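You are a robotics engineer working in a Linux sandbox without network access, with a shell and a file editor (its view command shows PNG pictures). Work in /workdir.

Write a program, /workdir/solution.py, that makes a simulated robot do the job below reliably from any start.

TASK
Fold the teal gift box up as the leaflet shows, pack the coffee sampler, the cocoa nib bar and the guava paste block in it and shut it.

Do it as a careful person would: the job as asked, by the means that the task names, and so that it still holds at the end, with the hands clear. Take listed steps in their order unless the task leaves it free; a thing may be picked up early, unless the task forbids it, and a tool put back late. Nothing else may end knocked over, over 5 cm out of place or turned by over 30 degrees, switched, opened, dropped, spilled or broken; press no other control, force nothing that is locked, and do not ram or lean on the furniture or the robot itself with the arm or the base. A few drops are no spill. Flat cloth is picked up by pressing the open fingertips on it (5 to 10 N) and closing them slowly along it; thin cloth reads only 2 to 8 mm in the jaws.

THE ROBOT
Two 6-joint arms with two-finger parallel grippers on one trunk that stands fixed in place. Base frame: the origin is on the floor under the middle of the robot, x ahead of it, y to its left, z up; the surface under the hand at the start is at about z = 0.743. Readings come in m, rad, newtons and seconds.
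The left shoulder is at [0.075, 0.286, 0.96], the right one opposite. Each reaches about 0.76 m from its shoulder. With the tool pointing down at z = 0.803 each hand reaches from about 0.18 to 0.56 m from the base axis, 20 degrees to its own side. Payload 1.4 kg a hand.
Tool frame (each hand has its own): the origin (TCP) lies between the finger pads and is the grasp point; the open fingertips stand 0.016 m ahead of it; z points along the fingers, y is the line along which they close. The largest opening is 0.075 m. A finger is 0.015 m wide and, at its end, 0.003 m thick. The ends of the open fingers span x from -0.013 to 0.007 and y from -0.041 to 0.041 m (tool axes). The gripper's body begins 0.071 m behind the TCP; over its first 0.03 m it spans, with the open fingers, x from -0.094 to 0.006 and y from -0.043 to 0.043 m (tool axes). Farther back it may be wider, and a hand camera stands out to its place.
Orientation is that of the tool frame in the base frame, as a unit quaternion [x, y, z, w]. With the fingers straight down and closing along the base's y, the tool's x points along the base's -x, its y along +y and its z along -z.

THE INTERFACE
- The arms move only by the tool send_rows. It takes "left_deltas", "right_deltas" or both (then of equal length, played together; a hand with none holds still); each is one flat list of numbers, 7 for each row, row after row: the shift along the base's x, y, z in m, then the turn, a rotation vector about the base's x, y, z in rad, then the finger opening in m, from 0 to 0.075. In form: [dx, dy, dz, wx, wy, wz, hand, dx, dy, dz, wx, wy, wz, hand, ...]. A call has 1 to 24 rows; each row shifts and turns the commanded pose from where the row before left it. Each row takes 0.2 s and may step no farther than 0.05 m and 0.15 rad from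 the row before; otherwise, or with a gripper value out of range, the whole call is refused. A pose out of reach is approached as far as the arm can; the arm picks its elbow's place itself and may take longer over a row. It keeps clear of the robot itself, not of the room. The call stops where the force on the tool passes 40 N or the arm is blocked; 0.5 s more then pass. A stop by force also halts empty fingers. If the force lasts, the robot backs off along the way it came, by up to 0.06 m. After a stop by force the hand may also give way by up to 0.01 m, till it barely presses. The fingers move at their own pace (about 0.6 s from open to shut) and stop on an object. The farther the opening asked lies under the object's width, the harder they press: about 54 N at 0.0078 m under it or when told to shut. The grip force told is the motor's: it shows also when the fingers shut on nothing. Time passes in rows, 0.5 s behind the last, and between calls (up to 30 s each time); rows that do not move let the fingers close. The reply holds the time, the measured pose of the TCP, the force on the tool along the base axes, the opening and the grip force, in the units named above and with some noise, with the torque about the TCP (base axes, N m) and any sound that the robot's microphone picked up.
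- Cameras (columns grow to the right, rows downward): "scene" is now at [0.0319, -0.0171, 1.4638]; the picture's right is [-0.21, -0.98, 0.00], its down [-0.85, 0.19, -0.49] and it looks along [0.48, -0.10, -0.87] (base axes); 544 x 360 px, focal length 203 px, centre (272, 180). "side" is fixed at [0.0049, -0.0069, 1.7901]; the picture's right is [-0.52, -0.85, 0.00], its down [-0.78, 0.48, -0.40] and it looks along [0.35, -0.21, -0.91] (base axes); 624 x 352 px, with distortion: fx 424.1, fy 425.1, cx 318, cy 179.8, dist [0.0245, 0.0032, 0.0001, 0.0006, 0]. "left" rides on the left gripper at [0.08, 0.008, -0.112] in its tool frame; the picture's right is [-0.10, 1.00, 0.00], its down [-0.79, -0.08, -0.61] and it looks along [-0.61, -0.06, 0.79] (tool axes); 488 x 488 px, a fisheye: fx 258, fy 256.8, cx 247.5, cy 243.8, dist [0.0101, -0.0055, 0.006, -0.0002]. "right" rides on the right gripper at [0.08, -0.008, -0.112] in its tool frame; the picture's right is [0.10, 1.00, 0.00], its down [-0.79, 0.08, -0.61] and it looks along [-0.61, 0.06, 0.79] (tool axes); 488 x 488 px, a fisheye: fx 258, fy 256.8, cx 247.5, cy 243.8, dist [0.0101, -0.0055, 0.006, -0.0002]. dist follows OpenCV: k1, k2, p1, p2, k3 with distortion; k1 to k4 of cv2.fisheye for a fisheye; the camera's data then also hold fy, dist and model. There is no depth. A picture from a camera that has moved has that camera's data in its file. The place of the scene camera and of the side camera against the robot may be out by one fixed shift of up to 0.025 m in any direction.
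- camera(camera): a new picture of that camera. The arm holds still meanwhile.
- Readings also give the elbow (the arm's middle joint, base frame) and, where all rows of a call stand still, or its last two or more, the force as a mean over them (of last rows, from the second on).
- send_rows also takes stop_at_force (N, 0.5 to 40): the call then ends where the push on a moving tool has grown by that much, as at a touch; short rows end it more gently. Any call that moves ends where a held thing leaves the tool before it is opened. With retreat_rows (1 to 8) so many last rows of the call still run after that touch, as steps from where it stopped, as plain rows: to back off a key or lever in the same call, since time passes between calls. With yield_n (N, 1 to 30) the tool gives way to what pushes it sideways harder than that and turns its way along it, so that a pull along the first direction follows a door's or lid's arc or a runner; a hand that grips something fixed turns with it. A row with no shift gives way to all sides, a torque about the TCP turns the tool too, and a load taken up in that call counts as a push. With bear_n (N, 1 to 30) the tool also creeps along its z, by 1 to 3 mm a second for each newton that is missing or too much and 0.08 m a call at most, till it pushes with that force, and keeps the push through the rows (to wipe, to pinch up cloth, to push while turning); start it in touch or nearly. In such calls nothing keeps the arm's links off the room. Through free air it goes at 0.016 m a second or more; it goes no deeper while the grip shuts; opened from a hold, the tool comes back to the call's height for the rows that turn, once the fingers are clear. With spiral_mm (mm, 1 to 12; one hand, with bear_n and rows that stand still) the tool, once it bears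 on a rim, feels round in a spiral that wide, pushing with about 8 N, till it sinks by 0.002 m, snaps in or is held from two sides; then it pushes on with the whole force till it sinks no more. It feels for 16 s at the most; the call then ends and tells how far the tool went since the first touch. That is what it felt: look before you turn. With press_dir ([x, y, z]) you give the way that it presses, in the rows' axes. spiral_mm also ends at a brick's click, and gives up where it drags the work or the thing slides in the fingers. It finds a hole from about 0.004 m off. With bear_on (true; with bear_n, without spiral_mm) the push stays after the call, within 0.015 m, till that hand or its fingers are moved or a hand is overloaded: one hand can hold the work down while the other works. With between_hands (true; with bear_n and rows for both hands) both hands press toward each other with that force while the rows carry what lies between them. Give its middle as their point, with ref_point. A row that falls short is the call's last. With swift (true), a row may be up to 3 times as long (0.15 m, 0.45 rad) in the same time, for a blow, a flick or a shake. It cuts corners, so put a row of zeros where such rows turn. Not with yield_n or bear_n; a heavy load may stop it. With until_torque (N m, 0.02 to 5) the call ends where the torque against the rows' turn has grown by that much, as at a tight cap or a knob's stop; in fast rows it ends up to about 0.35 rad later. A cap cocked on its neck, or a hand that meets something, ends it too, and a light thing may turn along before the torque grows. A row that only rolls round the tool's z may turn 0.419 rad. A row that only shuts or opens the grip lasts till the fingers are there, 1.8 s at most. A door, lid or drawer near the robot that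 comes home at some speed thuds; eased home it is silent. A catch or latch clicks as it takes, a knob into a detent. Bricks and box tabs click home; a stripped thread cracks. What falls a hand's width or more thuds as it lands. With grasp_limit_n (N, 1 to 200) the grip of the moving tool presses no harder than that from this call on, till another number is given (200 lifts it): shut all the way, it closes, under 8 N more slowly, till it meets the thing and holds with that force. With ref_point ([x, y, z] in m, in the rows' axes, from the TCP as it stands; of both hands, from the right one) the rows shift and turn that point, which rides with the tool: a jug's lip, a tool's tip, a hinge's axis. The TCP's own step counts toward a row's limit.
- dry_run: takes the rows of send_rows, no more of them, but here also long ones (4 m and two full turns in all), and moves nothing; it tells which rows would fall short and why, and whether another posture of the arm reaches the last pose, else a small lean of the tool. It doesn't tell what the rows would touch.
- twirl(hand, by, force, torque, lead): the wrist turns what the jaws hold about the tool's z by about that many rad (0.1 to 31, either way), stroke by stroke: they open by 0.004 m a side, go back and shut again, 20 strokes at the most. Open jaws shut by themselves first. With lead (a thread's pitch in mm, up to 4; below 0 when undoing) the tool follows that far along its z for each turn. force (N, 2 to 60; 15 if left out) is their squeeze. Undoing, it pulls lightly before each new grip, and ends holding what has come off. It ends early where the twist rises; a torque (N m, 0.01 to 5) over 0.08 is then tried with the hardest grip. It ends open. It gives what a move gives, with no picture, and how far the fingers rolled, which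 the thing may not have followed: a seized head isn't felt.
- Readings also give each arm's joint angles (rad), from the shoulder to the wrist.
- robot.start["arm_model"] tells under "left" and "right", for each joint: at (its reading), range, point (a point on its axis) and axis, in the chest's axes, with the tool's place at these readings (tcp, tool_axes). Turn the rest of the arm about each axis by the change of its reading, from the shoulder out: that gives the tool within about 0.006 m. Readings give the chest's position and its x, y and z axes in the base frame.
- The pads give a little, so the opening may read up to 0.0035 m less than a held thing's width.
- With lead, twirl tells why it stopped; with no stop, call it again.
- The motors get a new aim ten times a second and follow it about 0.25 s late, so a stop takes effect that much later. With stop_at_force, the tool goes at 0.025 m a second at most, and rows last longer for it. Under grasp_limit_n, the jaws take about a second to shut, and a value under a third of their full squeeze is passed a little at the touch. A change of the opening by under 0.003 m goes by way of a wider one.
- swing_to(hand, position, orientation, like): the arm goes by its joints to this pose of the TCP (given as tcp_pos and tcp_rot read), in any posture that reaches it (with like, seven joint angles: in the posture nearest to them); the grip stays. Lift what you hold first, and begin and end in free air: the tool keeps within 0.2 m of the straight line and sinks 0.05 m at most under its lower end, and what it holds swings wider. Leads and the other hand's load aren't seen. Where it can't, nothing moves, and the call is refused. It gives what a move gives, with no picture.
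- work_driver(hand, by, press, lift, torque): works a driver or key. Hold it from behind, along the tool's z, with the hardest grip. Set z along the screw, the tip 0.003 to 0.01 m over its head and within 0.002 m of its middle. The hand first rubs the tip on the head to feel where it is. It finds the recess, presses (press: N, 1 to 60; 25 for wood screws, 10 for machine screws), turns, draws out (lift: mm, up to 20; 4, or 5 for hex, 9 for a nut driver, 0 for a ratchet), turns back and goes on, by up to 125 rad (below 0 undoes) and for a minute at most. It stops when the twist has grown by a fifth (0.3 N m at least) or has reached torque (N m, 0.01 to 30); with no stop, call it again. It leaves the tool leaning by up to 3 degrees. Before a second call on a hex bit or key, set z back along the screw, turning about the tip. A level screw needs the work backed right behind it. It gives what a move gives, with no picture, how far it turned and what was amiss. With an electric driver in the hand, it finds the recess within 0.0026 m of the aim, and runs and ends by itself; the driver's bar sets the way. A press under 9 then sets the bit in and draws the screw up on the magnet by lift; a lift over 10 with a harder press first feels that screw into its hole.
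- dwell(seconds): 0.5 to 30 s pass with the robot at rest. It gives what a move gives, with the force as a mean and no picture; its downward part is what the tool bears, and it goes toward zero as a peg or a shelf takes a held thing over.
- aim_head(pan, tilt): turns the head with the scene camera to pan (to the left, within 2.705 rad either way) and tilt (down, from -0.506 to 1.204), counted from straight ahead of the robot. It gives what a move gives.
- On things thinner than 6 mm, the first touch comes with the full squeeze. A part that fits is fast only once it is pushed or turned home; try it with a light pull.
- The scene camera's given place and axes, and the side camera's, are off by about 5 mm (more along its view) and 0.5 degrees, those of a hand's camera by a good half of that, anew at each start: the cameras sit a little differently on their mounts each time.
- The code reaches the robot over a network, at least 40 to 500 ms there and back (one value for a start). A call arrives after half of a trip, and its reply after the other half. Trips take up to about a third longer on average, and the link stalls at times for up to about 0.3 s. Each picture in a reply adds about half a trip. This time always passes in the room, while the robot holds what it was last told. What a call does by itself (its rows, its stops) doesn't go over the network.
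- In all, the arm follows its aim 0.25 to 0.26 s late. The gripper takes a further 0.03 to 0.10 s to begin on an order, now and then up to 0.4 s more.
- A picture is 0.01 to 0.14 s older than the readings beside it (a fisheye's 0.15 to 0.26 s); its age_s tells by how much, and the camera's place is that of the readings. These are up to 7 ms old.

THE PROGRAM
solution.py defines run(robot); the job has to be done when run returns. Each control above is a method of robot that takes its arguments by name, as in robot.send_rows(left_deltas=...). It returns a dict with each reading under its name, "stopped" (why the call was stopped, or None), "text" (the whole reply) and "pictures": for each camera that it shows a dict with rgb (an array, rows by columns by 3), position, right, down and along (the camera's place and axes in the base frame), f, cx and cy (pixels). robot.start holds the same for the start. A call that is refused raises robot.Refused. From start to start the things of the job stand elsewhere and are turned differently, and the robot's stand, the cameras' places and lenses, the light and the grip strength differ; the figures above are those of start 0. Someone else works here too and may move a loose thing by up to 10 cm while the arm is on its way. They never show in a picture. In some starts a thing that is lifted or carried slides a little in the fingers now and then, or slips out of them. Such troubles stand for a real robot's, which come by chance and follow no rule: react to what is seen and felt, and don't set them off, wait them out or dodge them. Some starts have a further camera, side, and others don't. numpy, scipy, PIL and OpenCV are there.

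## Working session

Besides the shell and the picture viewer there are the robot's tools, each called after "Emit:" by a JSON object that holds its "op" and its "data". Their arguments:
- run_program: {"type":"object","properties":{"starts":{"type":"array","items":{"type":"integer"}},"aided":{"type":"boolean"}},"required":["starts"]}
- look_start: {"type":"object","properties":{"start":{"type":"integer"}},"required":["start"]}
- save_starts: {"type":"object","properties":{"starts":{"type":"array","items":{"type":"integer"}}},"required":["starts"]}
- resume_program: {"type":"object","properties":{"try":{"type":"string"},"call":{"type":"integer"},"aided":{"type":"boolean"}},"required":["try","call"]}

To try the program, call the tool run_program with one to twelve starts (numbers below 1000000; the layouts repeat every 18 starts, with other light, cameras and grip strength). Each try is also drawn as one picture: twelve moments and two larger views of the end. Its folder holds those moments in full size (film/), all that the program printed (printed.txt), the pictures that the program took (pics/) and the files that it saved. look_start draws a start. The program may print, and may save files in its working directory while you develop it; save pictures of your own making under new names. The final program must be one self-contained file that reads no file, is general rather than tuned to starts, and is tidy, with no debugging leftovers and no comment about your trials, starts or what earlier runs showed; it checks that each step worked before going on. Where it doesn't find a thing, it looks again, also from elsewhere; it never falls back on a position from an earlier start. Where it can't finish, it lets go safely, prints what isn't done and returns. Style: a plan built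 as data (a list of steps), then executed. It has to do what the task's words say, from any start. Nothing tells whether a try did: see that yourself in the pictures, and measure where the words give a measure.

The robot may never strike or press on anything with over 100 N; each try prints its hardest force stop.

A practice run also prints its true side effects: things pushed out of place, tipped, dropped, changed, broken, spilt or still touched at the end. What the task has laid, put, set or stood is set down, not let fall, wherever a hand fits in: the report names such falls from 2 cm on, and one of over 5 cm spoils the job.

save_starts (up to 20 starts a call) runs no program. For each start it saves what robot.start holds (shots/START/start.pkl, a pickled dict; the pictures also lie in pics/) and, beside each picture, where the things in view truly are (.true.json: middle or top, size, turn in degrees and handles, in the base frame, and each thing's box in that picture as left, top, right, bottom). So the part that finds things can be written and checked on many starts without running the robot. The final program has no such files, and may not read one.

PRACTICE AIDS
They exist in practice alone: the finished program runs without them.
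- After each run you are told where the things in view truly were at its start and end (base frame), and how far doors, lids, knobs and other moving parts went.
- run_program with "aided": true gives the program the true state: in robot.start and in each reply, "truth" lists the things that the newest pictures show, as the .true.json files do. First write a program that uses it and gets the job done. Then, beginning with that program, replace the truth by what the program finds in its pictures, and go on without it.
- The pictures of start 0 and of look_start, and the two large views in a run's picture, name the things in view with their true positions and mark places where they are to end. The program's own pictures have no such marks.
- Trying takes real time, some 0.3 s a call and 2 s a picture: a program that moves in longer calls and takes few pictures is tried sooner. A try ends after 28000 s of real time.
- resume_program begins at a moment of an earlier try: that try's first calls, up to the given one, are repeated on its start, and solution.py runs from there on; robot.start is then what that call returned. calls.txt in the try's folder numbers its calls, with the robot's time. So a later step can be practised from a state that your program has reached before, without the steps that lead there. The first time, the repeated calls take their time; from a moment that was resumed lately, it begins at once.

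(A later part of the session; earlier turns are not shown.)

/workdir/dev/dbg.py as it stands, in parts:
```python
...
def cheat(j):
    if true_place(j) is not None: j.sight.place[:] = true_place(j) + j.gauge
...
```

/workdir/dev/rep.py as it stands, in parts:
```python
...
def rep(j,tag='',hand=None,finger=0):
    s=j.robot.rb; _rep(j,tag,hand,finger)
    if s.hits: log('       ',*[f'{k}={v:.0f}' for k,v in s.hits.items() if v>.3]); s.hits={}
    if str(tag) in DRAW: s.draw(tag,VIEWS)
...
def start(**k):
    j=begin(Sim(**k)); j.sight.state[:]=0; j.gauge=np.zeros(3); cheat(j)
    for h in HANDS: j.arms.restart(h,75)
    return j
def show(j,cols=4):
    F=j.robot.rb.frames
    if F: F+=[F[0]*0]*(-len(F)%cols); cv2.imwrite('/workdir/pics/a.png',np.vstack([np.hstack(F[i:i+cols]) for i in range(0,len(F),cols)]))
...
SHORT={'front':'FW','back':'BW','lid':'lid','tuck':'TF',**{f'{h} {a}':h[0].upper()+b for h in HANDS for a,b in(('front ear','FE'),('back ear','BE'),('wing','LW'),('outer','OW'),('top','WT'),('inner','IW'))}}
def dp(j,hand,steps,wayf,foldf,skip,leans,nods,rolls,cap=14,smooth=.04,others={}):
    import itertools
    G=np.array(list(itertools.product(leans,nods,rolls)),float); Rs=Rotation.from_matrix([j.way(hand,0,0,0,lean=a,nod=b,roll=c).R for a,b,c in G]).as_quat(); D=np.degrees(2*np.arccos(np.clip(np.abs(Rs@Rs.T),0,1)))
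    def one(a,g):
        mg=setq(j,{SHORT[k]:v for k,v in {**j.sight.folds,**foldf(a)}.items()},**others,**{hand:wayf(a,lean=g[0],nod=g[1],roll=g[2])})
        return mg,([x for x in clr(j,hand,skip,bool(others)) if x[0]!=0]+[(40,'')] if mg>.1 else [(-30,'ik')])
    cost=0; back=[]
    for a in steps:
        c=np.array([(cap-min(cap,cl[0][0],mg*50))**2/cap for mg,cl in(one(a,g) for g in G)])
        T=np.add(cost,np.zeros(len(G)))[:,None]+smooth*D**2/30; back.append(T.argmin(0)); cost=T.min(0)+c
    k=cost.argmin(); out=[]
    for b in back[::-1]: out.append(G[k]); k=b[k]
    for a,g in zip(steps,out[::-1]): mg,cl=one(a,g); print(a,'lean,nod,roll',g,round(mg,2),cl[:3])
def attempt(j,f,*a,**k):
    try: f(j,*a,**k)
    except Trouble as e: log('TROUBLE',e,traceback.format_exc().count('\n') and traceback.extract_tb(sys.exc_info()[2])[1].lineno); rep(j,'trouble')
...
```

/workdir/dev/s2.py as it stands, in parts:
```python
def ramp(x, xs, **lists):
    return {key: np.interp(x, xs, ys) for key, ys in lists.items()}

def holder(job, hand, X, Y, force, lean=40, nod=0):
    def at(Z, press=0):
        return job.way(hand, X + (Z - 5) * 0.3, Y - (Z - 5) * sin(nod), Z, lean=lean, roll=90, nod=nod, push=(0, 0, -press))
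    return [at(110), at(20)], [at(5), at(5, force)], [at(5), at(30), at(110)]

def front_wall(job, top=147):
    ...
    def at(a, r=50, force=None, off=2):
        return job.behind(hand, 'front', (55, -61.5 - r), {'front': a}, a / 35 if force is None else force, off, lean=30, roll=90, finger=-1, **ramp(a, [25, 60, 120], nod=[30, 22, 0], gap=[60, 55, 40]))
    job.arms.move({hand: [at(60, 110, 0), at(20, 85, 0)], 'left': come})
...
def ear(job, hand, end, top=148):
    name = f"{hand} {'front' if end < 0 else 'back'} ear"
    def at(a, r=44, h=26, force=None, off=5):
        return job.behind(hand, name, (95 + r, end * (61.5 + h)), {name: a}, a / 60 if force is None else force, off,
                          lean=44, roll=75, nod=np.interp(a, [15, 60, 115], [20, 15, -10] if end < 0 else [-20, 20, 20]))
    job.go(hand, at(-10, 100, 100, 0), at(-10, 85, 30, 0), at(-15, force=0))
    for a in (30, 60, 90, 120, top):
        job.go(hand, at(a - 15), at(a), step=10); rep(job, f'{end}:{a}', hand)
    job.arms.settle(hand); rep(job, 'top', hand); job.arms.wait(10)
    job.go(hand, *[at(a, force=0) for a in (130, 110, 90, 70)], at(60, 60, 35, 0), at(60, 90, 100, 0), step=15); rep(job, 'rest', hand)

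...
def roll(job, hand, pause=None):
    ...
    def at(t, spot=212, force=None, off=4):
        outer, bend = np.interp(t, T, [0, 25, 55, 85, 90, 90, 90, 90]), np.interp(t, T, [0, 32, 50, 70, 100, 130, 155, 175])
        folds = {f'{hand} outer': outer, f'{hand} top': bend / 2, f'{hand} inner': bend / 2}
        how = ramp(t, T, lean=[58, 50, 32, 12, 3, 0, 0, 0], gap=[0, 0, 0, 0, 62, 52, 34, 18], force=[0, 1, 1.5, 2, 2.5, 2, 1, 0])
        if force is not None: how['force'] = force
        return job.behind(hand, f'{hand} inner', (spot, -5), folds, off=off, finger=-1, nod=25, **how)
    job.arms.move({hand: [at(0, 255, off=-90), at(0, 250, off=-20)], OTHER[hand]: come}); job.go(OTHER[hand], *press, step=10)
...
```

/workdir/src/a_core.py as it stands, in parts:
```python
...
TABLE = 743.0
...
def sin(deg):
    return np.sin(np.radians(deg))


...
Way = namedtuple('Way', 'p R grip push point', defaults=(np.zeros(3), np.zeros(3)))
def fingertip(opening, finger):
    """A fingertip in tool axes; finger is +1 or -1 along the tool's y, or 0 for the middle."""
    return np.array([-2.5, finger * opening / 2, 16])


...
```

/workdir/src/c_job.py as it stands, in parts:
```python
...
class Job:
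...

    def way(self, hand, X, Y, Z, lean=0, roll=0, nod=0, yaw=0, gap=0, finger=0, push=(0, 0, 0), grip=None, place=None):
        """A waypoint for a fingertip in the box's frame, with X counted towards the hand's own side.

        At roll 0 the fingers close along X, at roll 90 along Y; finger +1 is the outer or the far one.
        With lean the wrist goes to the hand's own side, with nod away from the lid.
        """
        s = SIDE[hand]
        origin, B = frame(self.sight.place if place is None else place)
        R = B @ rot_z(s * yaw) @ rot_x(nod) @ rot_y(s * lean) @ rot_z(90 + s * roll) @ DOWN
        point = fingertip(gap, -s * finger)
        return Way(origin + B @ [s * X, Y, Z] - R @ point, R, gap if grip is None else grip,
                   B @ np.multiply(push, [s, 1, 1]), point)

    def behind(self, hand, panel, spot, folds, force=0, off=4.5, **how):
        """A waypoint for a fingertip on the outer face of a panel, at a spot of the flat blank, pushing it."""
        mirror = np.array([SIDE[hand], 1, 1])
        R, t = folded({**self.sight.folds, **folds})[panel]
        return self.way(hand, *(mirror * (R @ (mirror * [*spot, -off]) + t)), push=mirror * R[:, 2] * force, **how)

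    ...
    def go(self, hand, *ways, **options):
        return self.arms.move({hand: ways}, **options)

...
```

```bash
cd /workdir/dev; python3 - <<'EOF'
s=open('../src/c_job.py').read()
s=s.replace("grip=None, place=None):","grip=None,\n            place=None, floor=0):")
s=s.replace("""        return Way(origin + B @ [s * X, Y, Z] - R @ point, R, gap if grip is None else grip,
                   B @ np.multiply(push, [s, 1, 1]), point)""","""        p = origin + B @ [s * X, Y, Z] - R @ point
        lowest = p[2] + R[2] @ fingertip(0, 0) - np.abs(R[2, :2]) @ [6.5, gap / 2 + 2]
        p[2] += max(TABLE + floor - lowest, 0)
        return Way(p, R, gap if grip is None else grip, B @ np.multiply(push, [s, 1, 1]), point)""")
open('../src/c_job.py','w').write(s)
s=open('s2.py').read()
s=s.replace("job.way(hand, X + (Z - 5) * 0.3, Y - (Z - 5) * sin(nod), Z, lean=lean, roll=90, nod=nod, push","job.way(hand, X + Z * 0.3, Y - Z * sin(nod), Z, lean=lean, roll=90, nod=nod, floor=3, push").replace("[at(5), at(5, force)], [at(5), at(30)","[at(0), at(0, force)], [at(0), at(30)")
s=s.replace("lean=30, roll=90, finger=-1,","lean=30, roll=90, finger=-1, floor=2,")
s=s.replace("job.go(hand, at(-10, 100, 100, 0), at(-10, 85, 30, 0), at(-15, force=0))","job.go(hand, job.way(hand, 190, end * 30, 90, lean=44, roll=75), at(-8, 85, 30, 0), at(-12, force=0))")
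s=s.replace("lean=[58, 50, 32,","lean=[56, 50, 32,").replace("finger=-1, nod=25, **how)","finger=-1, floor=2, **how)").replace("how = ramp(t, T, lean","how = ramp(t, T, nod=[12, 20, 25, 25, 25, 25, 25, 25], lean")
open('s2.py','w').write(s)
EOF
cat > sim.sh <<'EOF'
#!/bin/bash
python3 rep.py | sed -E 's/ ?LIW=1[123] LWT=1[123]//; s/ ?[lr]F.:base=[0-9]+//g; s/ F\[[^]]*\]//' | grep -v '^ *$'
EOF
chmod +x sim.sh; ./sim.sh <<'EOF'
exec(open('s2.py').read())
j=start(place=(390,0,-90),folds={'BW':82,'FW':86,'RFE':85,'RIW':12,'RWT':12,'LIW':12,'LWT':12}); DRAW=('roll2','roll4','roll6','click'); VIEWS=((-60,35),)
j.sight.folds.update(front=86,back=81); come, press, leave = holder(j, 'left', 45, 0, 10, lean=32); j.go('left',*come,*press)
attempt(j,ear,'right',1); j.go('left',*leave); cheat(j); attempt(j,roll,'right'); show(j)
EOF
```

```text
3 1:30 r[137  50  29] g-3 box[390   0 -90] BW=93 FW=86 lid=6 RBE=19 RFE=85 RIW=12 RLW=10 RWT=12
        rF+:RBE=1 rpalm:RLW=1 lpalm:lid=0
4 1:60 r[129  49  39] g-3 box[389   0 -90] BW=93 FW=86 lid=7 RBE=29 RFE=85 RIW=12 RLW=69 RWT=12
        lpalm:lid=4 rpalm:RLW=2 rF+:RBE=2 rF-2:RLW=2 rF-3:RLW=2 rF-:RBE=4
5 1:90 r[125  48  41] g-3 box[389   0 -90] BW=92 FW=86 lid=7 RBE=39 RFE=85 RIW=12 RLW=86 RWT=12
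        lpalm:lid=3 rF-2:RLW=2 rF-3:RLW=2 rF-:RBE=10
6 1:120 r[101  53  41] g-3 box[392   6 -88] BW=92 FW=86 lid=7 RBE=72 RFE=85 RIW=12 RLW=108 ROW=-2 RWT=12
        rF-2:RLW=4 rF-3:RLW=4 rF-:RBE=20 rF+2:RLW=9 rF+3:RLW=9
7 1:148 r[86 71 42] g-3 box[398  16 -84] BW=86 FW=86 lid=9 RBE=76 RFE=85 RIW=12 RLW=113 RWT=12
        rF-2:RLW=2 rF-3:RLW=2 rF+2:RLW=5 rF+3:RLW=5 rF-:RBE=6
11 top r[69 79 39] g-3 box[404  24 -79] BW=90 FW=86 lid=7 RBE=92 RFE=85 RIW=12 RLW=121 RWT=12
        rF-2:RLW=2 rF-3:RLW=2 rF+2:RLW=13 rF+3:RLW=13 rF-:RBE=5 lwrist4:TF=1
13 rest r[144   3 112] g-3 box[404  24 -79] BW=81 FW=86 RBE=54 RFE=85 RIW=12 RLW=71 RWT=12
        lwrist4:TF=1 rF+2:RLW=5 rF+3:RLW=5 rF-:RBE=13 rF-2:RLW=1 rF-3:RLW=1 rF+:RBE=3
17 under r[213  -5   4] g-3 box[404  24 -79] BW=81 FW=86 RBE=54 RFE=85 RIW=12 RLW=71 RWT=12
18 roll1 r[188  -4  67] g-3 box[404  24 -79] BW=77 FW=86 RBE=54 RFE=85 RIW=23 RLW=71 ROW=19 RWT=24
        rF-:RIW=0 rF+:RIW=1
19 roll2 r[130  -4 103] g-3 box[404  24 -79] BW=68 FW=86 RBE=66 RFE=85 RIW=33 RLW=71 ROW=43 RWT=37
        rF+:RIW=1
20 roll3 r[ 66 -10  87] g-3 box[404  24 -79] BW=77 FW=86 RBE=62 RFE=85 RIW=18 RLW=71 ROW=26 RWT=21
        rF+:RIW=2 rF-:RIW=1
21 roll4 r[ 57 -12  58] g62 box[404  24 -79] BW=75 FW=86 RBE=55 RFE=85 RIW=18 RLW=71 ROW=23 RWT=21
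        rF+2:RLW=4
22 roll5 r[ 69 -12  38] g52 box[404  24 -79] BW=75 FW=86 RBE=55 RFE=85 RIW=18 RLW=71 ROW=23 RWT=21
23 roll6 r[77 -8 29] g34 box[404  24 -79] BW=75 FW=86 RBE=55 RFE=85 RIW=18 RLW=71 ROW=23 RWT=21
24 roll7 r[84 -5 25] g18 box[405  24 -79] BW=74 FW=86 lid=-2 RBE=55 RFE=85 RIW=18 RLW=71 ROW=24 RWT=21
        rF+3:RLW=1
25 click r[93 -5 25] g3 box[404  24 -79] BW=74 FW=87 lid=-2 RBE=55 RFE=90 RIW=18 RLW=71 ROW=24 RWT=21
        rF+:RFE=16 rF+2:RLW=1 rF+3:RLW=1 rF-:RFE=15 rF+2:RFE=5 rF-2:RFE=8
26 rest r[ 79 -40  99] g30 box[404  24 -79] BW=75 FW=86 RBE=55 RFE=85 RIW=18 RLW=71 ROW=23 RWT=21
        rF-:RFE=10 rF-2:RFE=5 rF+:RFE=11
```

```bash
cd /workdir/dev; sed -i 's|T=np.add(cost,np.zeros(len(G)))\[:,None\]+smooth\*D\*\*2/30;|T=np.add(cost,np.zeros(len(G)))[:,None]+smooth*D**2/30+(D>most)*99;|; s/smooth=.04,others={})/smooth=.04,others={},most=99)/' rep.py
time python3 rep.py <<'EOF'
j=start(place=(390,0,-90)); j.sight.folds.update({'front':85,'back':83,'right inner':12,'right top':12,'right front ear':85})
name='right back ear'
F=lambda a:{name:a,'back':np.interp(a,[0,20,80,110],[82,92,92,84]),'lid':np.interp(a,[0,20,80,110],[0,5,5,0])}
dp(j,'right',(-10,5,20,35,50,65,80,95,110,130,148),lambda a,**k:j.behind('right',name,(139,61.5+26),F(a),0,7,**k),F,('RBE',),range(20,61,10),range(-20,61,10),range(-30,91,15),most=24,cap=16)
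EOF
```

```text
-10 lean,nod,roll [ 40. -20.  75.] 0.31 [(6.2, 'F-1:RBE'), (7.8, 'palm:RLW'), (10.1, 'F+1:RBE')]
5 lean,nod,roll [ 50. -20.  60.] 0.4 [(10.9, 'F-1:RBE'), (15.5, 'F+1:RBE'), (19.9, 'F+0:ROW')]
20 lean,nod,roll [ 50. -20.  60.] 0.47 [(15.6, 'F-1:RBE'), (19.9, 'F+0:ROW'), (19.9, 'F+1:RBE')]
35 lean,nod,roll [ 50. -10.  45.] 0.65 [(16.3, 'F-1:RBE'), (19.4, 'palm:RLW'), (19.8, 'F+0:ROW')]
50 lean,nod,roll [50.  0. 30.] 0.67 [(17.0, 'F-2:RLW'), (17.0, 'F-3:RLW'), (17.3, 'F-1:RBE')]
65 lean,nod,roll [50. 20.  0.] 0.71 [(15.6, 'palm:RLW'), (17.6, 'F-1:RBE'), (18.1, 'palm:RIW')]
80 lean,nod,roll [ 50.  30. -15.] 0.74 [(17.5, 'palm:RLW'), (17.7, 'palm:RIW'), (19.5, 'F+0:ROW')]
95 lean,nod,roll [ 40.  40. -15.] 0.59 [(11.0, 'F-0:RFE'), (11.0, 'F-1:RFE'), (14.4, 'F+0:RFE')]
110 lean,nod,roll [30. 40.  0.] 0.61 [(6.5, 'F+1:RFE'), (6.5, 'F-2:RFE'), (8.4, 'F-0:RFE')]
130 lean,nod,roll [20. 40. 15.] 0.71 [(9.7, 'F+2:RFE'), (9.9, 'F+1:RFE'), (11.7, 'F-2:RFE')]
148 lean,nod,roll [20. 40. 30.] 0.77 [(12.4, 'F+2:lid'), (12.4, 'F+3:lid'), (13.5, 'F+1:RBE')]
real	0m7.259s
user	0m7.469s
sys	0m0.079s
```

```bash
cd /workdir && ls && ls dev src && cat src/a_core.py
```

```text
__pycache__
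dev
geo.py
pics
runs
shots
solution.py
src
start0
summ.py
dev:
calib.py
cam.py
dbg.py
e1.py
e10.py
e11.py
e12.py
e13.py
e14.py
e15.py
e16.py
e17.py
e18.py
e19.py
e2.py
e20.py
e3.py
e4.py
e5.py
e6.py
e7.py
e8.py
e9.py
env.py
fing.py
fitk.py
flat.py
fr.py
kin.py
lg.sh
lib0.py
lib1.py
lib2.py
mk.sh
rect.py
rep.py
s1.py
s2.py
sets.pkl
sim.sh
stub.py
t1.py
t2.py
t3.py
v.py

src:
a_core.py
b_see.py
c_job.py
d_steps.py
from collections import namedtuple

import cv2
import numpy as np
from scipy.ndimage import map_coordinates
from scipy.spatial.transform import Rotation

# Lengths are in mm and the angles of poses and creases in degrees, except inside the arm model.
HANDS = ('left', 'right')
SIDE = {'left': -1, 'right': 1}
OTHER = {'left': 'right', 'right': 'left'}
TABLE = 743.0


class Trouble(Exception):
    """A step did not work out."""


# ---------------------------------------------------------------- rotations

def turn(w):
    return cv2.Rodrigues(np.asarray(w, float))[0]


def turn_of(R):
    return Rotation.from_matrix(R).as_rotvec()


def rot_x(deg):
    return turn([np.radians(deg), 0, 0])


def rot_y(deg):
    return turn([0, np.radians(deg), 0])


def rot_z(deg):
    return turn([0, 0, np.radians(deg)])


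def wrap(deg):
    return (deg + 180) % 360 - 180


def sin(deg):
    return np.sin(np.radians(deg))


def cos(deg):
    return np.cos(np.radians(deg))


# ---------------------------------------------------------------- the arms

DOWN = np.diag([-1.0, 1, -1])
FLANGE = np.array([[0, 0, 1.0], [0, 1, 0], [-1, 0, 0]])
UPPER_ARM, FOREARM, WRIST = 264.0, np.array([245.0, 0, 60]), 74.1
TCP = np.array([44, 0, 166.3])
LIMITS = np.array([[-2.58, 3.02], [-1.535, 2.059], [0.035, 3.054],
                   [-1.535, 1.535], [0.035, 3.106], [-2.059, 2.059]])
STIFFNESS = np.array([80, 80, 80, 10, 10, 10]) * 1e3      # N mm / rad
STICTION = np.array([4, 12, 9, 7, 7, 4]) * 1e-3           # rad


def arm_foot(hand):
    return np.array([60, -300 * SIDE[hand], 960.0])


def forward(hand, q):
    """The tool's place and axes, and a point and the axis of each joint."""
    s, foot = SIDE[hand], arm_foot(hand)
    R1 = turn([0, 0, s * q[0]])
    shoulder = foot + 20 * R1[:, 0]
    R2 = R1 @ turn([0, q[1], 0])
    elbow = shoulder + UPPER_ARM * R2[:, 2]
    R3 = R2 @ turn([0, q[2] - np.pi / 2, 0])
    bend = elbow + R3 @ FOREARM
    R4 = R3 @ turn([0, q[3], 0])
    wrist = bend + WRIST * R4[:, 0]
    R5 = R4 @ turn([0, 0, -s * (q[4] - np.pi / 2)])
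    R = R5 @ turn([s * q[5], 0, 0]) @ FLANGE
    points = np.array([foot, shoulder, elbow, bend, wrist, wrist])
    axes = np.array([[0, 0, s], R1[:, 1], R1[:, 1], R1[:, 1], -s * R4[:, 2], s * R5[:, 0]])
    return wrist + R @ TCP, R, points, axes


def inverse(hand, p, R):
    """Joint angles for a tool pose, and how far they are from the nearest limit."""
    s = SIDE[hand]
    wrist = p - R @ TCP - arm_foot(hand)
    bearing = np.arctan2(wrist[1], wrist[0])
    R1 = turn([0, 0, bearing])
    z = R1.T @ R[:, 2]
    swing = np.arcsin(np.clip(z[1], -1, 1))
    pitch = np.arctan2(-z[2], z[0])
    pitch += 2 * np.pi * (pitch < -1.5)
    u = np.hypot(wrist[0], wrist[1]) - 20 - WRIST * np.cos(pitch)
    v = wrist[2] + WRIST * np.sin(pitch)
    fore = np.linalg.norm(FOREARM)
    c = (u * u + v * v - UPPER_ARM ** 2 - fore ** 2) / (2 * UPPER_ARM * fore)
    e = np.arccos(np.clip(c, -1, 1))
    q2 = np.arctan2(u, v) - np.arctan2(fore * np.sin(e), UPPER_ARM + fore * np.cos(e))
    q3 = e + np.arctan2(FOREARM[2], FOREARM[0])
    rest = (R1 @ turn([0, pitch, 0]) @ turn([0, 0, swing])).T @ R @ FLANGE.T
    q = np.array([s * bearing, q2, q3, pitch - q2 - q3 + np.pi / 2, np.pi / 2 - s * swing,
                  s * np.arctan2(rest[2, 1], rest[1, 1])])
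    return q, min((q - LIMITS[:, 0]).min(), (LIMITS[:, 1] - q).min(), 3 * (1 - c))


def weight_torques(hand, q):
    """Rough torques (N m) of the arm's own weight about its joints."""
    p, R, points, axes = forward(hand, q)
    lumps = [((points[1] + points[2]) / 2, 1.0, 1), (points[2], 0.4, 1), ((points[2] + points[3]) / 2, 0.7, 2),
             (points[3], 0.4, 2), (points[4], 0.4, 3), (p - R @ [30, 0, 110], 0.7, 5)]
    return sum((np.cross(at - points, [0, 0, -9.81e-3 * kg]) * axes).sum(1) * (np.arange(6) <= last)
               for at, kg, last in lumps)


# The parts of an arm's error vector, with their usual values and spreads.
ZEROS, SAG, FOOT_SHIFT, FOOT_TILT, EYE_SHIFT, EYE_TILT = (slice(a, b) for a, b in (
    (0, 6), (6, 9), (9, 12), (12, 15), (15, 18), (18, 21)))
SCALE = 21
ARM_USUAL = np.r_[[0] * 6, [0.0015] * 3, [0] * 3, 0, -0.01, 0, [0] * 6, -0.007]
ARM_SPREAD = np.r_[[0.012] * 3, 0.035, 0.035, 0.06, [0.001] * 3, [6] * 3, [0.008] * 3, [2.5] * 3, [0.005] * 3, 0.004]


def joint_errors(errors, torques):
    return errors[ZEROS] + np.r_[0, errors[SAG] * torques[1:4], 0, 0]


def true_pose(hand, q, errors, torques):
    p, R = forward(hand, q + joint_errors(errors, torques))[:2]
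    tilt, foot = turn(errors[FOOT_TILT]), arm_foot(hand)
    return tilt @ (p - foot) * (1 + errors[SCALE]) + foot + errors[FOOT_SHIFT], tilt @ R


def joints_for(hand, p, R, errors):
    """The joint readings at which the tool truly has this pose, and their margin to the limits."""
    tilt, foot = turn(errors[FOOT_TILT]), arm_foot(hand)
    q, margin = inverse(hand, tilt.T @ (p - foot - errors[FOOT_SHIFT]) / (1 + errors[SCALE]) + foot, tilt.T @ R)
    q = q - joint_errors(errors, weight_torques(hand, q))
    return q, min(margin + 0.05, (q - LIMITS[:, 0]).min(), (LIMITS[:, 1] - q).min())


# A waypoint: the TCP's place and axes, the opening, the force to exert and its point in tool axes.
Way = namedtuple('Way', 'p R grip push point', defaults=(np.zeros(3), np.zeros(3)))


def fingertip(opening, finger):
    """A fingertip in tool axes; finger is +1 or -1 along the tool's y, or 0 for the middle."""
    return np.array([-2.5, finger * opening / 2, 16])


class Arms:
    """Moves the hands through waypoints, allowing for the arms' errors, stiction and softness."""

    def __init__(self, robot):
        self.robot = robot
        self.reply = dict(robot.start)
        self.errors = {h: ARM_USUAL for h in HANDS}
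        self.sent, self.joints, self.slack, self.way = {}, {}, {}, {}
        for h in HANDS:
            self.restart(h, min(self.opening(h), 75))

    def reading(self, hand):
        return (np.array(self.reply[hand + '_tcp_pos']) * 1e3,
                Rotation.from_quat(self.reply[hand + '_tcp_rot']).as_matrix())

    def opening(self, hand):
        return self.reply[hand + '_grip_width'] * 1e3

    def pose(self, hand):
        q = inverse(hand, *self.reading(hand))[0]
        return true_pose(hand, q, self.errors[hand], weight_torques(hand, q))

    def restart(self, hand, grip):
        self.sent[hand] = self.reading(hand)
        self.joints[hand] = inverse(hand, *self.sent[hand])[0]
        self.slack[hand] = np.zeros(6)
        self.way[hand] = Way(*self.pose(hand), grip)

    def reaches(self, hand, way, margin=0.03):
        return joints_for(hand, way.p, way.R, self.errors[hand])[1] > margin

    def rows(self, hand, ways):
        (p, R), rows = self.sent[hand], []
        for way in ways:
            q = joints_for(hand, way.p, way.R, self.errors[hand])[0]
            self.slack[hand] = np.clip(self.slack[hand] + 10 * (q - self.joints[hand]), -STICTION, STICTION)
            self.joints[hand] = q
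            tcp, axes_now, points, axes = forward(hand, q)
            give = np.cross(axes, tcp + axes_now @ way.point - points) @ way.push / STIFFNESS
            aim = np.clip(q + self.slack[hand] + give, LIMITS[:, 0] + 0.01, LIMITS[:, 1] - 0.01)
            p_next, R_next = forward(hand, aim)[:2]
            shift, spin = p_next - p, turn_of(R_next @ R.T)
            share = min(1, 49 / (np.linalg.norm(shift) + 1e-9), 0.149 / (np.linalg.norm(spin) + 1e-9))
            rows += [*(shift * share / 1e3), *(spin * share), np.clip(way.grip, 0, 75) / 1e3]
            p, R = p + shift * share, turn(spin * share) @ R
        self.sent[hand], self.way[hand] = (p, R), ways[-1]
        return [float(x) for x in rows]

    def move(self, paths, step=30, **options):
        """Plays {hand: waypoints}, the hands' n-th waypoints together."""
        dense = {h: [self.way[h]] for h in paths}
        for i in range(max(map(len, paths.values()))):
            ends = {h: (dense[h][-1], path[min(i, len(path) - 1)]) for h, path in paths.items()}
            n = 1 + int(max(max(np.linalg.norm(b.p - a.p) / step, np.linalg.norm(turn_of(b.R @ a.R.T)) / 0.11,
                                np.linalg.norm(b.push - a.push) / 8) for a, b in ends.values()))
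            for h, (a, b) in ends.items():
                spin = turn_of(b.R @ a.R.T)
                dense[h] += [Way(a.p + (b.p - a.p) * t, turn(spin * t) @ a.R, b.grip,
                                 a.push + (b.push - a.push) * t, a.point + (b.point - a.point) * t)
                             for t in np.arange(1, n + 1) / n]
        for h in paths:
            if not all(self.reaches(h, way, -0.02) for way in dense[h][1:]):
                raise Trouble(f'the {h} hand cannot reach')
        for i in range(1, len(dense[h]), 24):
            rows = {h + '_deltas': self.rows(h, dense[h][i:i + 24]) for h in paths}
            self.reply = self.robot.send_rows(**rows, **options)
            short = [h for h in paths if h + ' hand out of reach' in self.reply['text']]
            if self.reply['stopped'] or short:
                for h in HANDS if self.reply['stopped'] else short:
                    self.restart(h, self.way[h].grip)
                raise Trouble(self.reply['stopped'] or f'the {short[0]} hand fell short')

    def miss(self, hand, way):
        """From where a waypoint's fingertip is to where it should be."""
        p, R = self.pose(hand)
        return way.p + way.R @ way.point - p - R @ way.point

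    def settle(self, hand, within=1.5):
        """Aims further until the hand has got to its last waypoint."""
        goal, extra = self.way[hand], np.zeros(3)
        for _ in range(4):
            miss = self.miss(hand, goal)
            if np.linalg.norm(miss) < within:
                break
            extra = np.clip(extra + miss, -20, 20)
            self.move({hand: [goal._replace(p=goal.p + extra)]})

    def wait(self, seconds):
        self.reply = self.robot.dwell(seconds=seconds)
```

```bash
cd /workdir && cat src/b_see.py
```

```text
# ---------------------------------------------------------------- cameras

class View:
    """A picture with the place and axes of its camera."""

    def __init__(self, data):
        self.lens = {key: data.get(key) for key in ('f', 'fy', 'cx', 'cy', 'dist', 'model')}
        self.at = np.array(data['position']) * 1e3
        self.axes = np.array([data['right'], data['down'], data['along']], float).T
        self.rgb = cv2.GaussianBlur(np.asarray(data['rgb'], np.float32), (0, 0), 0.7)
        red, green, blue = self.rgb.transpose(2, 0, 1)
        self.teal = (np.minimum(green, blue) - red) / (red + green + blue + 30)

    def project(self, points, at=None, axes=None):
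        q = (points - (self.at if at is None else at)) @ (self.axes if axes is None else axes)
        lens = self.lens
        if lens['model'] == 'fisheye':
            r = np.hypot(q[..., 0], q[..., 1]) + 1e-9
            angle = np.arctan2(r, q[..., 2])
            bounded = np.minimum(angle, 1.6) ** 2
            xy = q[..., :2] * (angle * np.polyval([*lens['dist'][::-1], 1], bounded) / r)[..., None]
        else:
            xy = q[..., :2] / np.maximum(q[..., 2:], 1)
        return xy * [lens['f'], lens['fy'] or lens['f']] + [lens['cx'], lens['cy']]

    def sample(self, image, pixels):
        return map_coordinates(image, [pixels[..., 1], pixels[..., 0]], order=1, cval=0)


# ---------------------------------------------------------------- the blank

# The box's frame: the origin is on the table under the middle of the base, X runs to the right,
# Y towards the lid and Z up. This is the right half of the flat blank's outline.
HALF_OUTLINE = [(0, -115.5), (7, -118.5), (10, -125.3), (94, -125.3), (94, -124), (126, -122), (150, -107.5),
                (150, -67), (147, -64), (147, -62.5), (162, -62.5), (162, -58.7), (230, -56), (230, 56),
                (162, 58.7), (162, 62.5), (147, 62.5), (147, 64), (150, 67), (150, 107.5), (126, 122), (94, 124),
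                (90, 128.5), (99, 131.5), (110, 137.5), (120, 147), (128, 157), (141, 179), (141, 219),
                (86.5, 238.5), (86.5, 245), (81, 246), (81, 286), (78.5, 295), (72, 301.5), (63, 304), (0, 304)]
OUTLINE = np.array(HALF_OUTLINE + [(-x, y) for x, y in HALF_OUTLINE[-2:0:-1]], float)


def oblong(x0, x1, y0, y1):
    return [(x0, y0), (x1, y0), (x1, y1), (x0, y1)]


def make_panels():
    """Each panel's parent, a point and the axis of its crease, and its outline in the flat blank."""
    tuck = [(81, 247), (81, 286), (78.5, 295), (72, 301.5), (63, 304)]
    ear = [(96, 64), (147, 64), (150, 67), (150, 107.5), (126, 122), (96, 124)]
    wing = [(88, 128.5), (99, 131.5), (110, 137.5), (120, 147), (128, 157), (141, 179), (141, 219), (88, 238)]
    panels = {'base': (None, None, None, oblong(-97, 97, -60.5, 60.5)),
              'front': ('base', (0, -61.5), (-1, 0, 0), oblong(-94, 94, -125.3, -62.5)),
              'back': ('base', (0, 61.5), (1, 0, 0), oblong(-94, 94, 62.5, 125.6)),
              'lid': ('back', (0, 126.6), (1, 0, 0), oblong(-86.3, 86.3, 127.6, 245.1)),
              'tuck': ('lid', (0, 246.1), (1, 0, 0), tuck + [(-x, y) for x, y in tuck[::-1]])}
    for hand, s in SIDE.items():
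        for name, parent, crease, outline in (
                ('front ear', 'front', 95, [(x, -y) for x, y in ear[::-1]]), ('back ear', 'back', 95, ear),
                ('wing', 'lid', 87.2, wing), ('outer', 'base', 98.1, oblong(99, 162.2, -62.5, 62.5)),
                ('top', f'{hand} outer', 163.2, oblong(164, 169.2, -58.7, 58.7)),
                ('inner', f'{hand} top', 170, [(171, -58.7), (230, -56), (230, 56), (171, 58.7)])):
            panels[f'{hand} {name}'] = (parent, (s * crease, 0), (0, -s, 0), [(s * x, y) for x, y in outline[::s]])
    return panels


PANELS = make_panels()


def folded(folds):
    """For each panel, the turn and the shift that take its flat points (Z = 0 in the card's middle) to the box's frame."""
    frames = {'base': (np.eye(3), np.array([0, 0, 1.5]))}
    for name, (parent, crease, axis, _) in list(PANELS.items())[1:]:
        (R, t), bend = frames[parent], turn(np.radians(folds.get(name, 0)) * np.array(axis))
        frames[name] = (R @ bend, t + R @ (np.eye(3) - bend) @ [*crease, 0])
    return frames


def edge_points(polygon, step=4):
    """Points along an anticlockwise polygon's sides, and the outward normal at each."""
    points, normals = [], []
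    for a, b in zip(polygon, np.roll(polygon, -1, 0)):
        length = np.linalg.norm(b - a)
        n = int(length / step) if length >= 6 else 0
        points += [a + (b - a) * (i + 0.5) / n for i in range(n)]
        normals += [np.array([b[1] - a[1], a[0] - b[0]]) / length] * n
    return np.array(points), np.array(normals)


def frame(place):
    """Origin and axes of a frame on the table, given as x, y and turn."""
    return np.array([place[0], place[1], TABLE]), rot_z(place[2])


def search_blank(view):
    """The flat blank's rough place, from matching its shape to the table as seen from above."""
    cell, size = 6, 55
    x, y = np.meshgrid(np.arange(-200, 1000, cell), np.arange(-700, 700, cell))
    teal = view.sample(view.teal, view.project(np.stack([x, y, np.full_like(x, TABLE)], -1)))
    votes = (teal > 0.08).astype(np.float32) - (teal < -0.06)
    best = (-np.inf, None)
    for yaw in range(-180, 180, 3):
        shape = np.zeros((2 * size + 1,) * 2, np.float32)
        cv2.fillPoly(shape, [np.int32(np.round(OUTLINE @ rot_z(yaw)[:2, :2].T / cell + size))], 1)
        shape = 2 * shape - cv2.dilate(shape, np.ones((9, 9)))
        match = cv2.matchTemplate(votes, shape, cv2.TM_CCORR) / np.abs(shape).sum()
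        i, j = np.unravel_index(match.argmax(), match.shape)
        if match[i, j] > best[0]:
            best = (match[i, j], np.array([x[i + size, j + size], y[i + size, j + size], yaw], float))
    return best


def teal_edges(view, pixels, normals, reach):
    """How far along each normal the nearest change from teal to wood lies, and where there is one."""
    offsets = np.arange(-reach - 3, reach + 3.01, 0.5)
    v = view.sample(view.teal, pixels[:, None] + offsets[:, None] * normals[:, None])
    drop = np.where((v[:, :-12] > 0.07) & (v[:, 12:] < -0.05), v[:, 4:-8] - v[:, 8:-4], 0)
    k = drop.argmax(1)
    window = v[np.arange(len(k))[:, None], k[:, None] + np.arange(13)]
    share = np.clip((window - window[:, -1:]) / (window[:, :1] - window[:, -1:] + 1e-6), 0, 1)
    return offsets[k] + share[:, 1:].sum(1) * 0.5 + 0.25, drop.max(1) > 0.06


def fit_camera(view, at, axes, spread, reaches):
    """The camera's shift and tilt against the flat blank, their covariance and the count of edge points that fit."""
    points, outward = edge_points(OUTLINE)
    points, outward = np.c_[points, np.full(len(points), 3)], np.c_[outward, np.zeros(len(points))]
    prior, change = np.linalg.inv(spread), np.zeros(6)

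    def project(d, what=points):
        return view.project(what, at + d[:3], turn(d[3:]) @ axes)

    for reach in reaches:
        pixels = project(change)
        along = project(change, points + np.cross([0, 0, 1], outward)) - pixels
        normals = along[:, ::-1] * [1, -1] / (np.linalg.norm(along, axis=1)[:, None] + 1e-9)
        normals *= np.sign(((project(change, points + outward) - pixels) * normals).sum(1))[:, None]
        miss, seen = teal_edges(view, pixels, normals, reach)
        slope = np.stack([((project(change + d) - pixels) * normals).sum(1) / 1e-4 for d in np.eye(6) * 1e-4], 1)
        miss, slope, step = miss[seen], slope[seen], np.zeros(6)
        for _ in range(6):
            weight = 0.4 / (1 + ((miss - slope @ step) / max(reach / 4, 0.6)) ** 2) ** 2
            information = slope.T @ (slope * weight[:, None]) + prior
            step = np.linalg.solve(information, slope.T @ (weight * miss) - prior @ change)
        change = change + step
    good = np.abs(miss - slope @ step) < 1
    return change, np.linalg.inv(information), good.sum(), good.mean() if len(good) else 0


class Sight:
    """Keeps the box's place and the errors of the arms and cameras, as one Kalman filter."""

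    PART = {'box': slice(0, 3), 'scene': slice(3, 9), 'left': slice(9, 31), 'right': slice(31, 53)}
    JITTER = np.diag([1.0] * 3 + [0.004] * 3) ** 2

    def __init__(self, arms):
        self.arms = arms
        self.state = np.r_[np.zeros(9), ARM_USUAL, ARM_USUAL]
        self.spread = np.diag(np.r_[1, 1, 1, [13] * 3, [0.008] * 3, ARM_SPREAD, ARM_SPREAD]) ** 2
        self.place = self.state[self.PART['box']]
        self.folds = dict.fromkeys(list(PANELS)[1:], 0.0)
        arms.errors = {h: self.state[self.PART[h]] for h in HANDS}

    def take(self, camera):
        """A new view, and a function that gives its camera's true pose for a state."""
        view = View(self.arms.robot.camera(camera=camera)['pictures'][camera])
        at, axes, part = view.at, view.axes, self.PART[camera]
        if camera == 'scene':
            def pose(state):
                return at + state[part][:3], turn(state[part][3:]) @ axes
        else:
            p, R = self.arms.reading(camera)
            q = inverse(camera, p, R)[0]
            torques = weight_torques(camera, q)

            def pose(state):
                e = state[part]
                p_true, R_true = true_pose(camera, q, e, torques)
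                return p_true + R_true @ (R.T @ (at - p) + e[EYE_SHIFT]), R_true @ turn(e[EYE_TILT]) @ R.T @ axes
        view.at, view.axes = pose(self.state)
        return view, pose

    def box_moved(self, mm, deg):
        self.spread[:3] = self.spread[:, :3] = 0
        self.spread[:3, :3] = np.diag([mm, mm, deg]) ** 2

    def learn(self, view, pose):
        """Improves the state from a view of the flat blank. False if the view doesn't fit."""
        def in_box(state):
            (origin, B), (at, axes) = frame(state[:3]), pose(state)
            return B.T @ (at - origin), B.T @ axes

        at, axes = in_box(self.state)
        nudged = [in_box(self.state + d) for d in np.eye(len(self.state)) * 1e-4]
        H = np.array([np.r_[p - at, turn_of(R @ axes.T)] for p, R in nudged]).T / 1e-4
        expected = H @ self.spread @ H.T + self.JITTER
        change, left, count, share = fit_camera(view, at, axes, expected, (35, 25, 15, 8, 5, 3, 3))
        gain = self.spread @ H.T @ np.linalg.inv(expected)
        self.note = (count, round(share, 2), change[:3].round(1), np.degrees(change[3:]).round(1))
        if count < 40 or share < 0.6:
            return False
        self.state += gain @ change
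        self.spread -= gain @ (expected - left) @ gain.T
        view.at, view.axes = pose(self.state)
        return True
```

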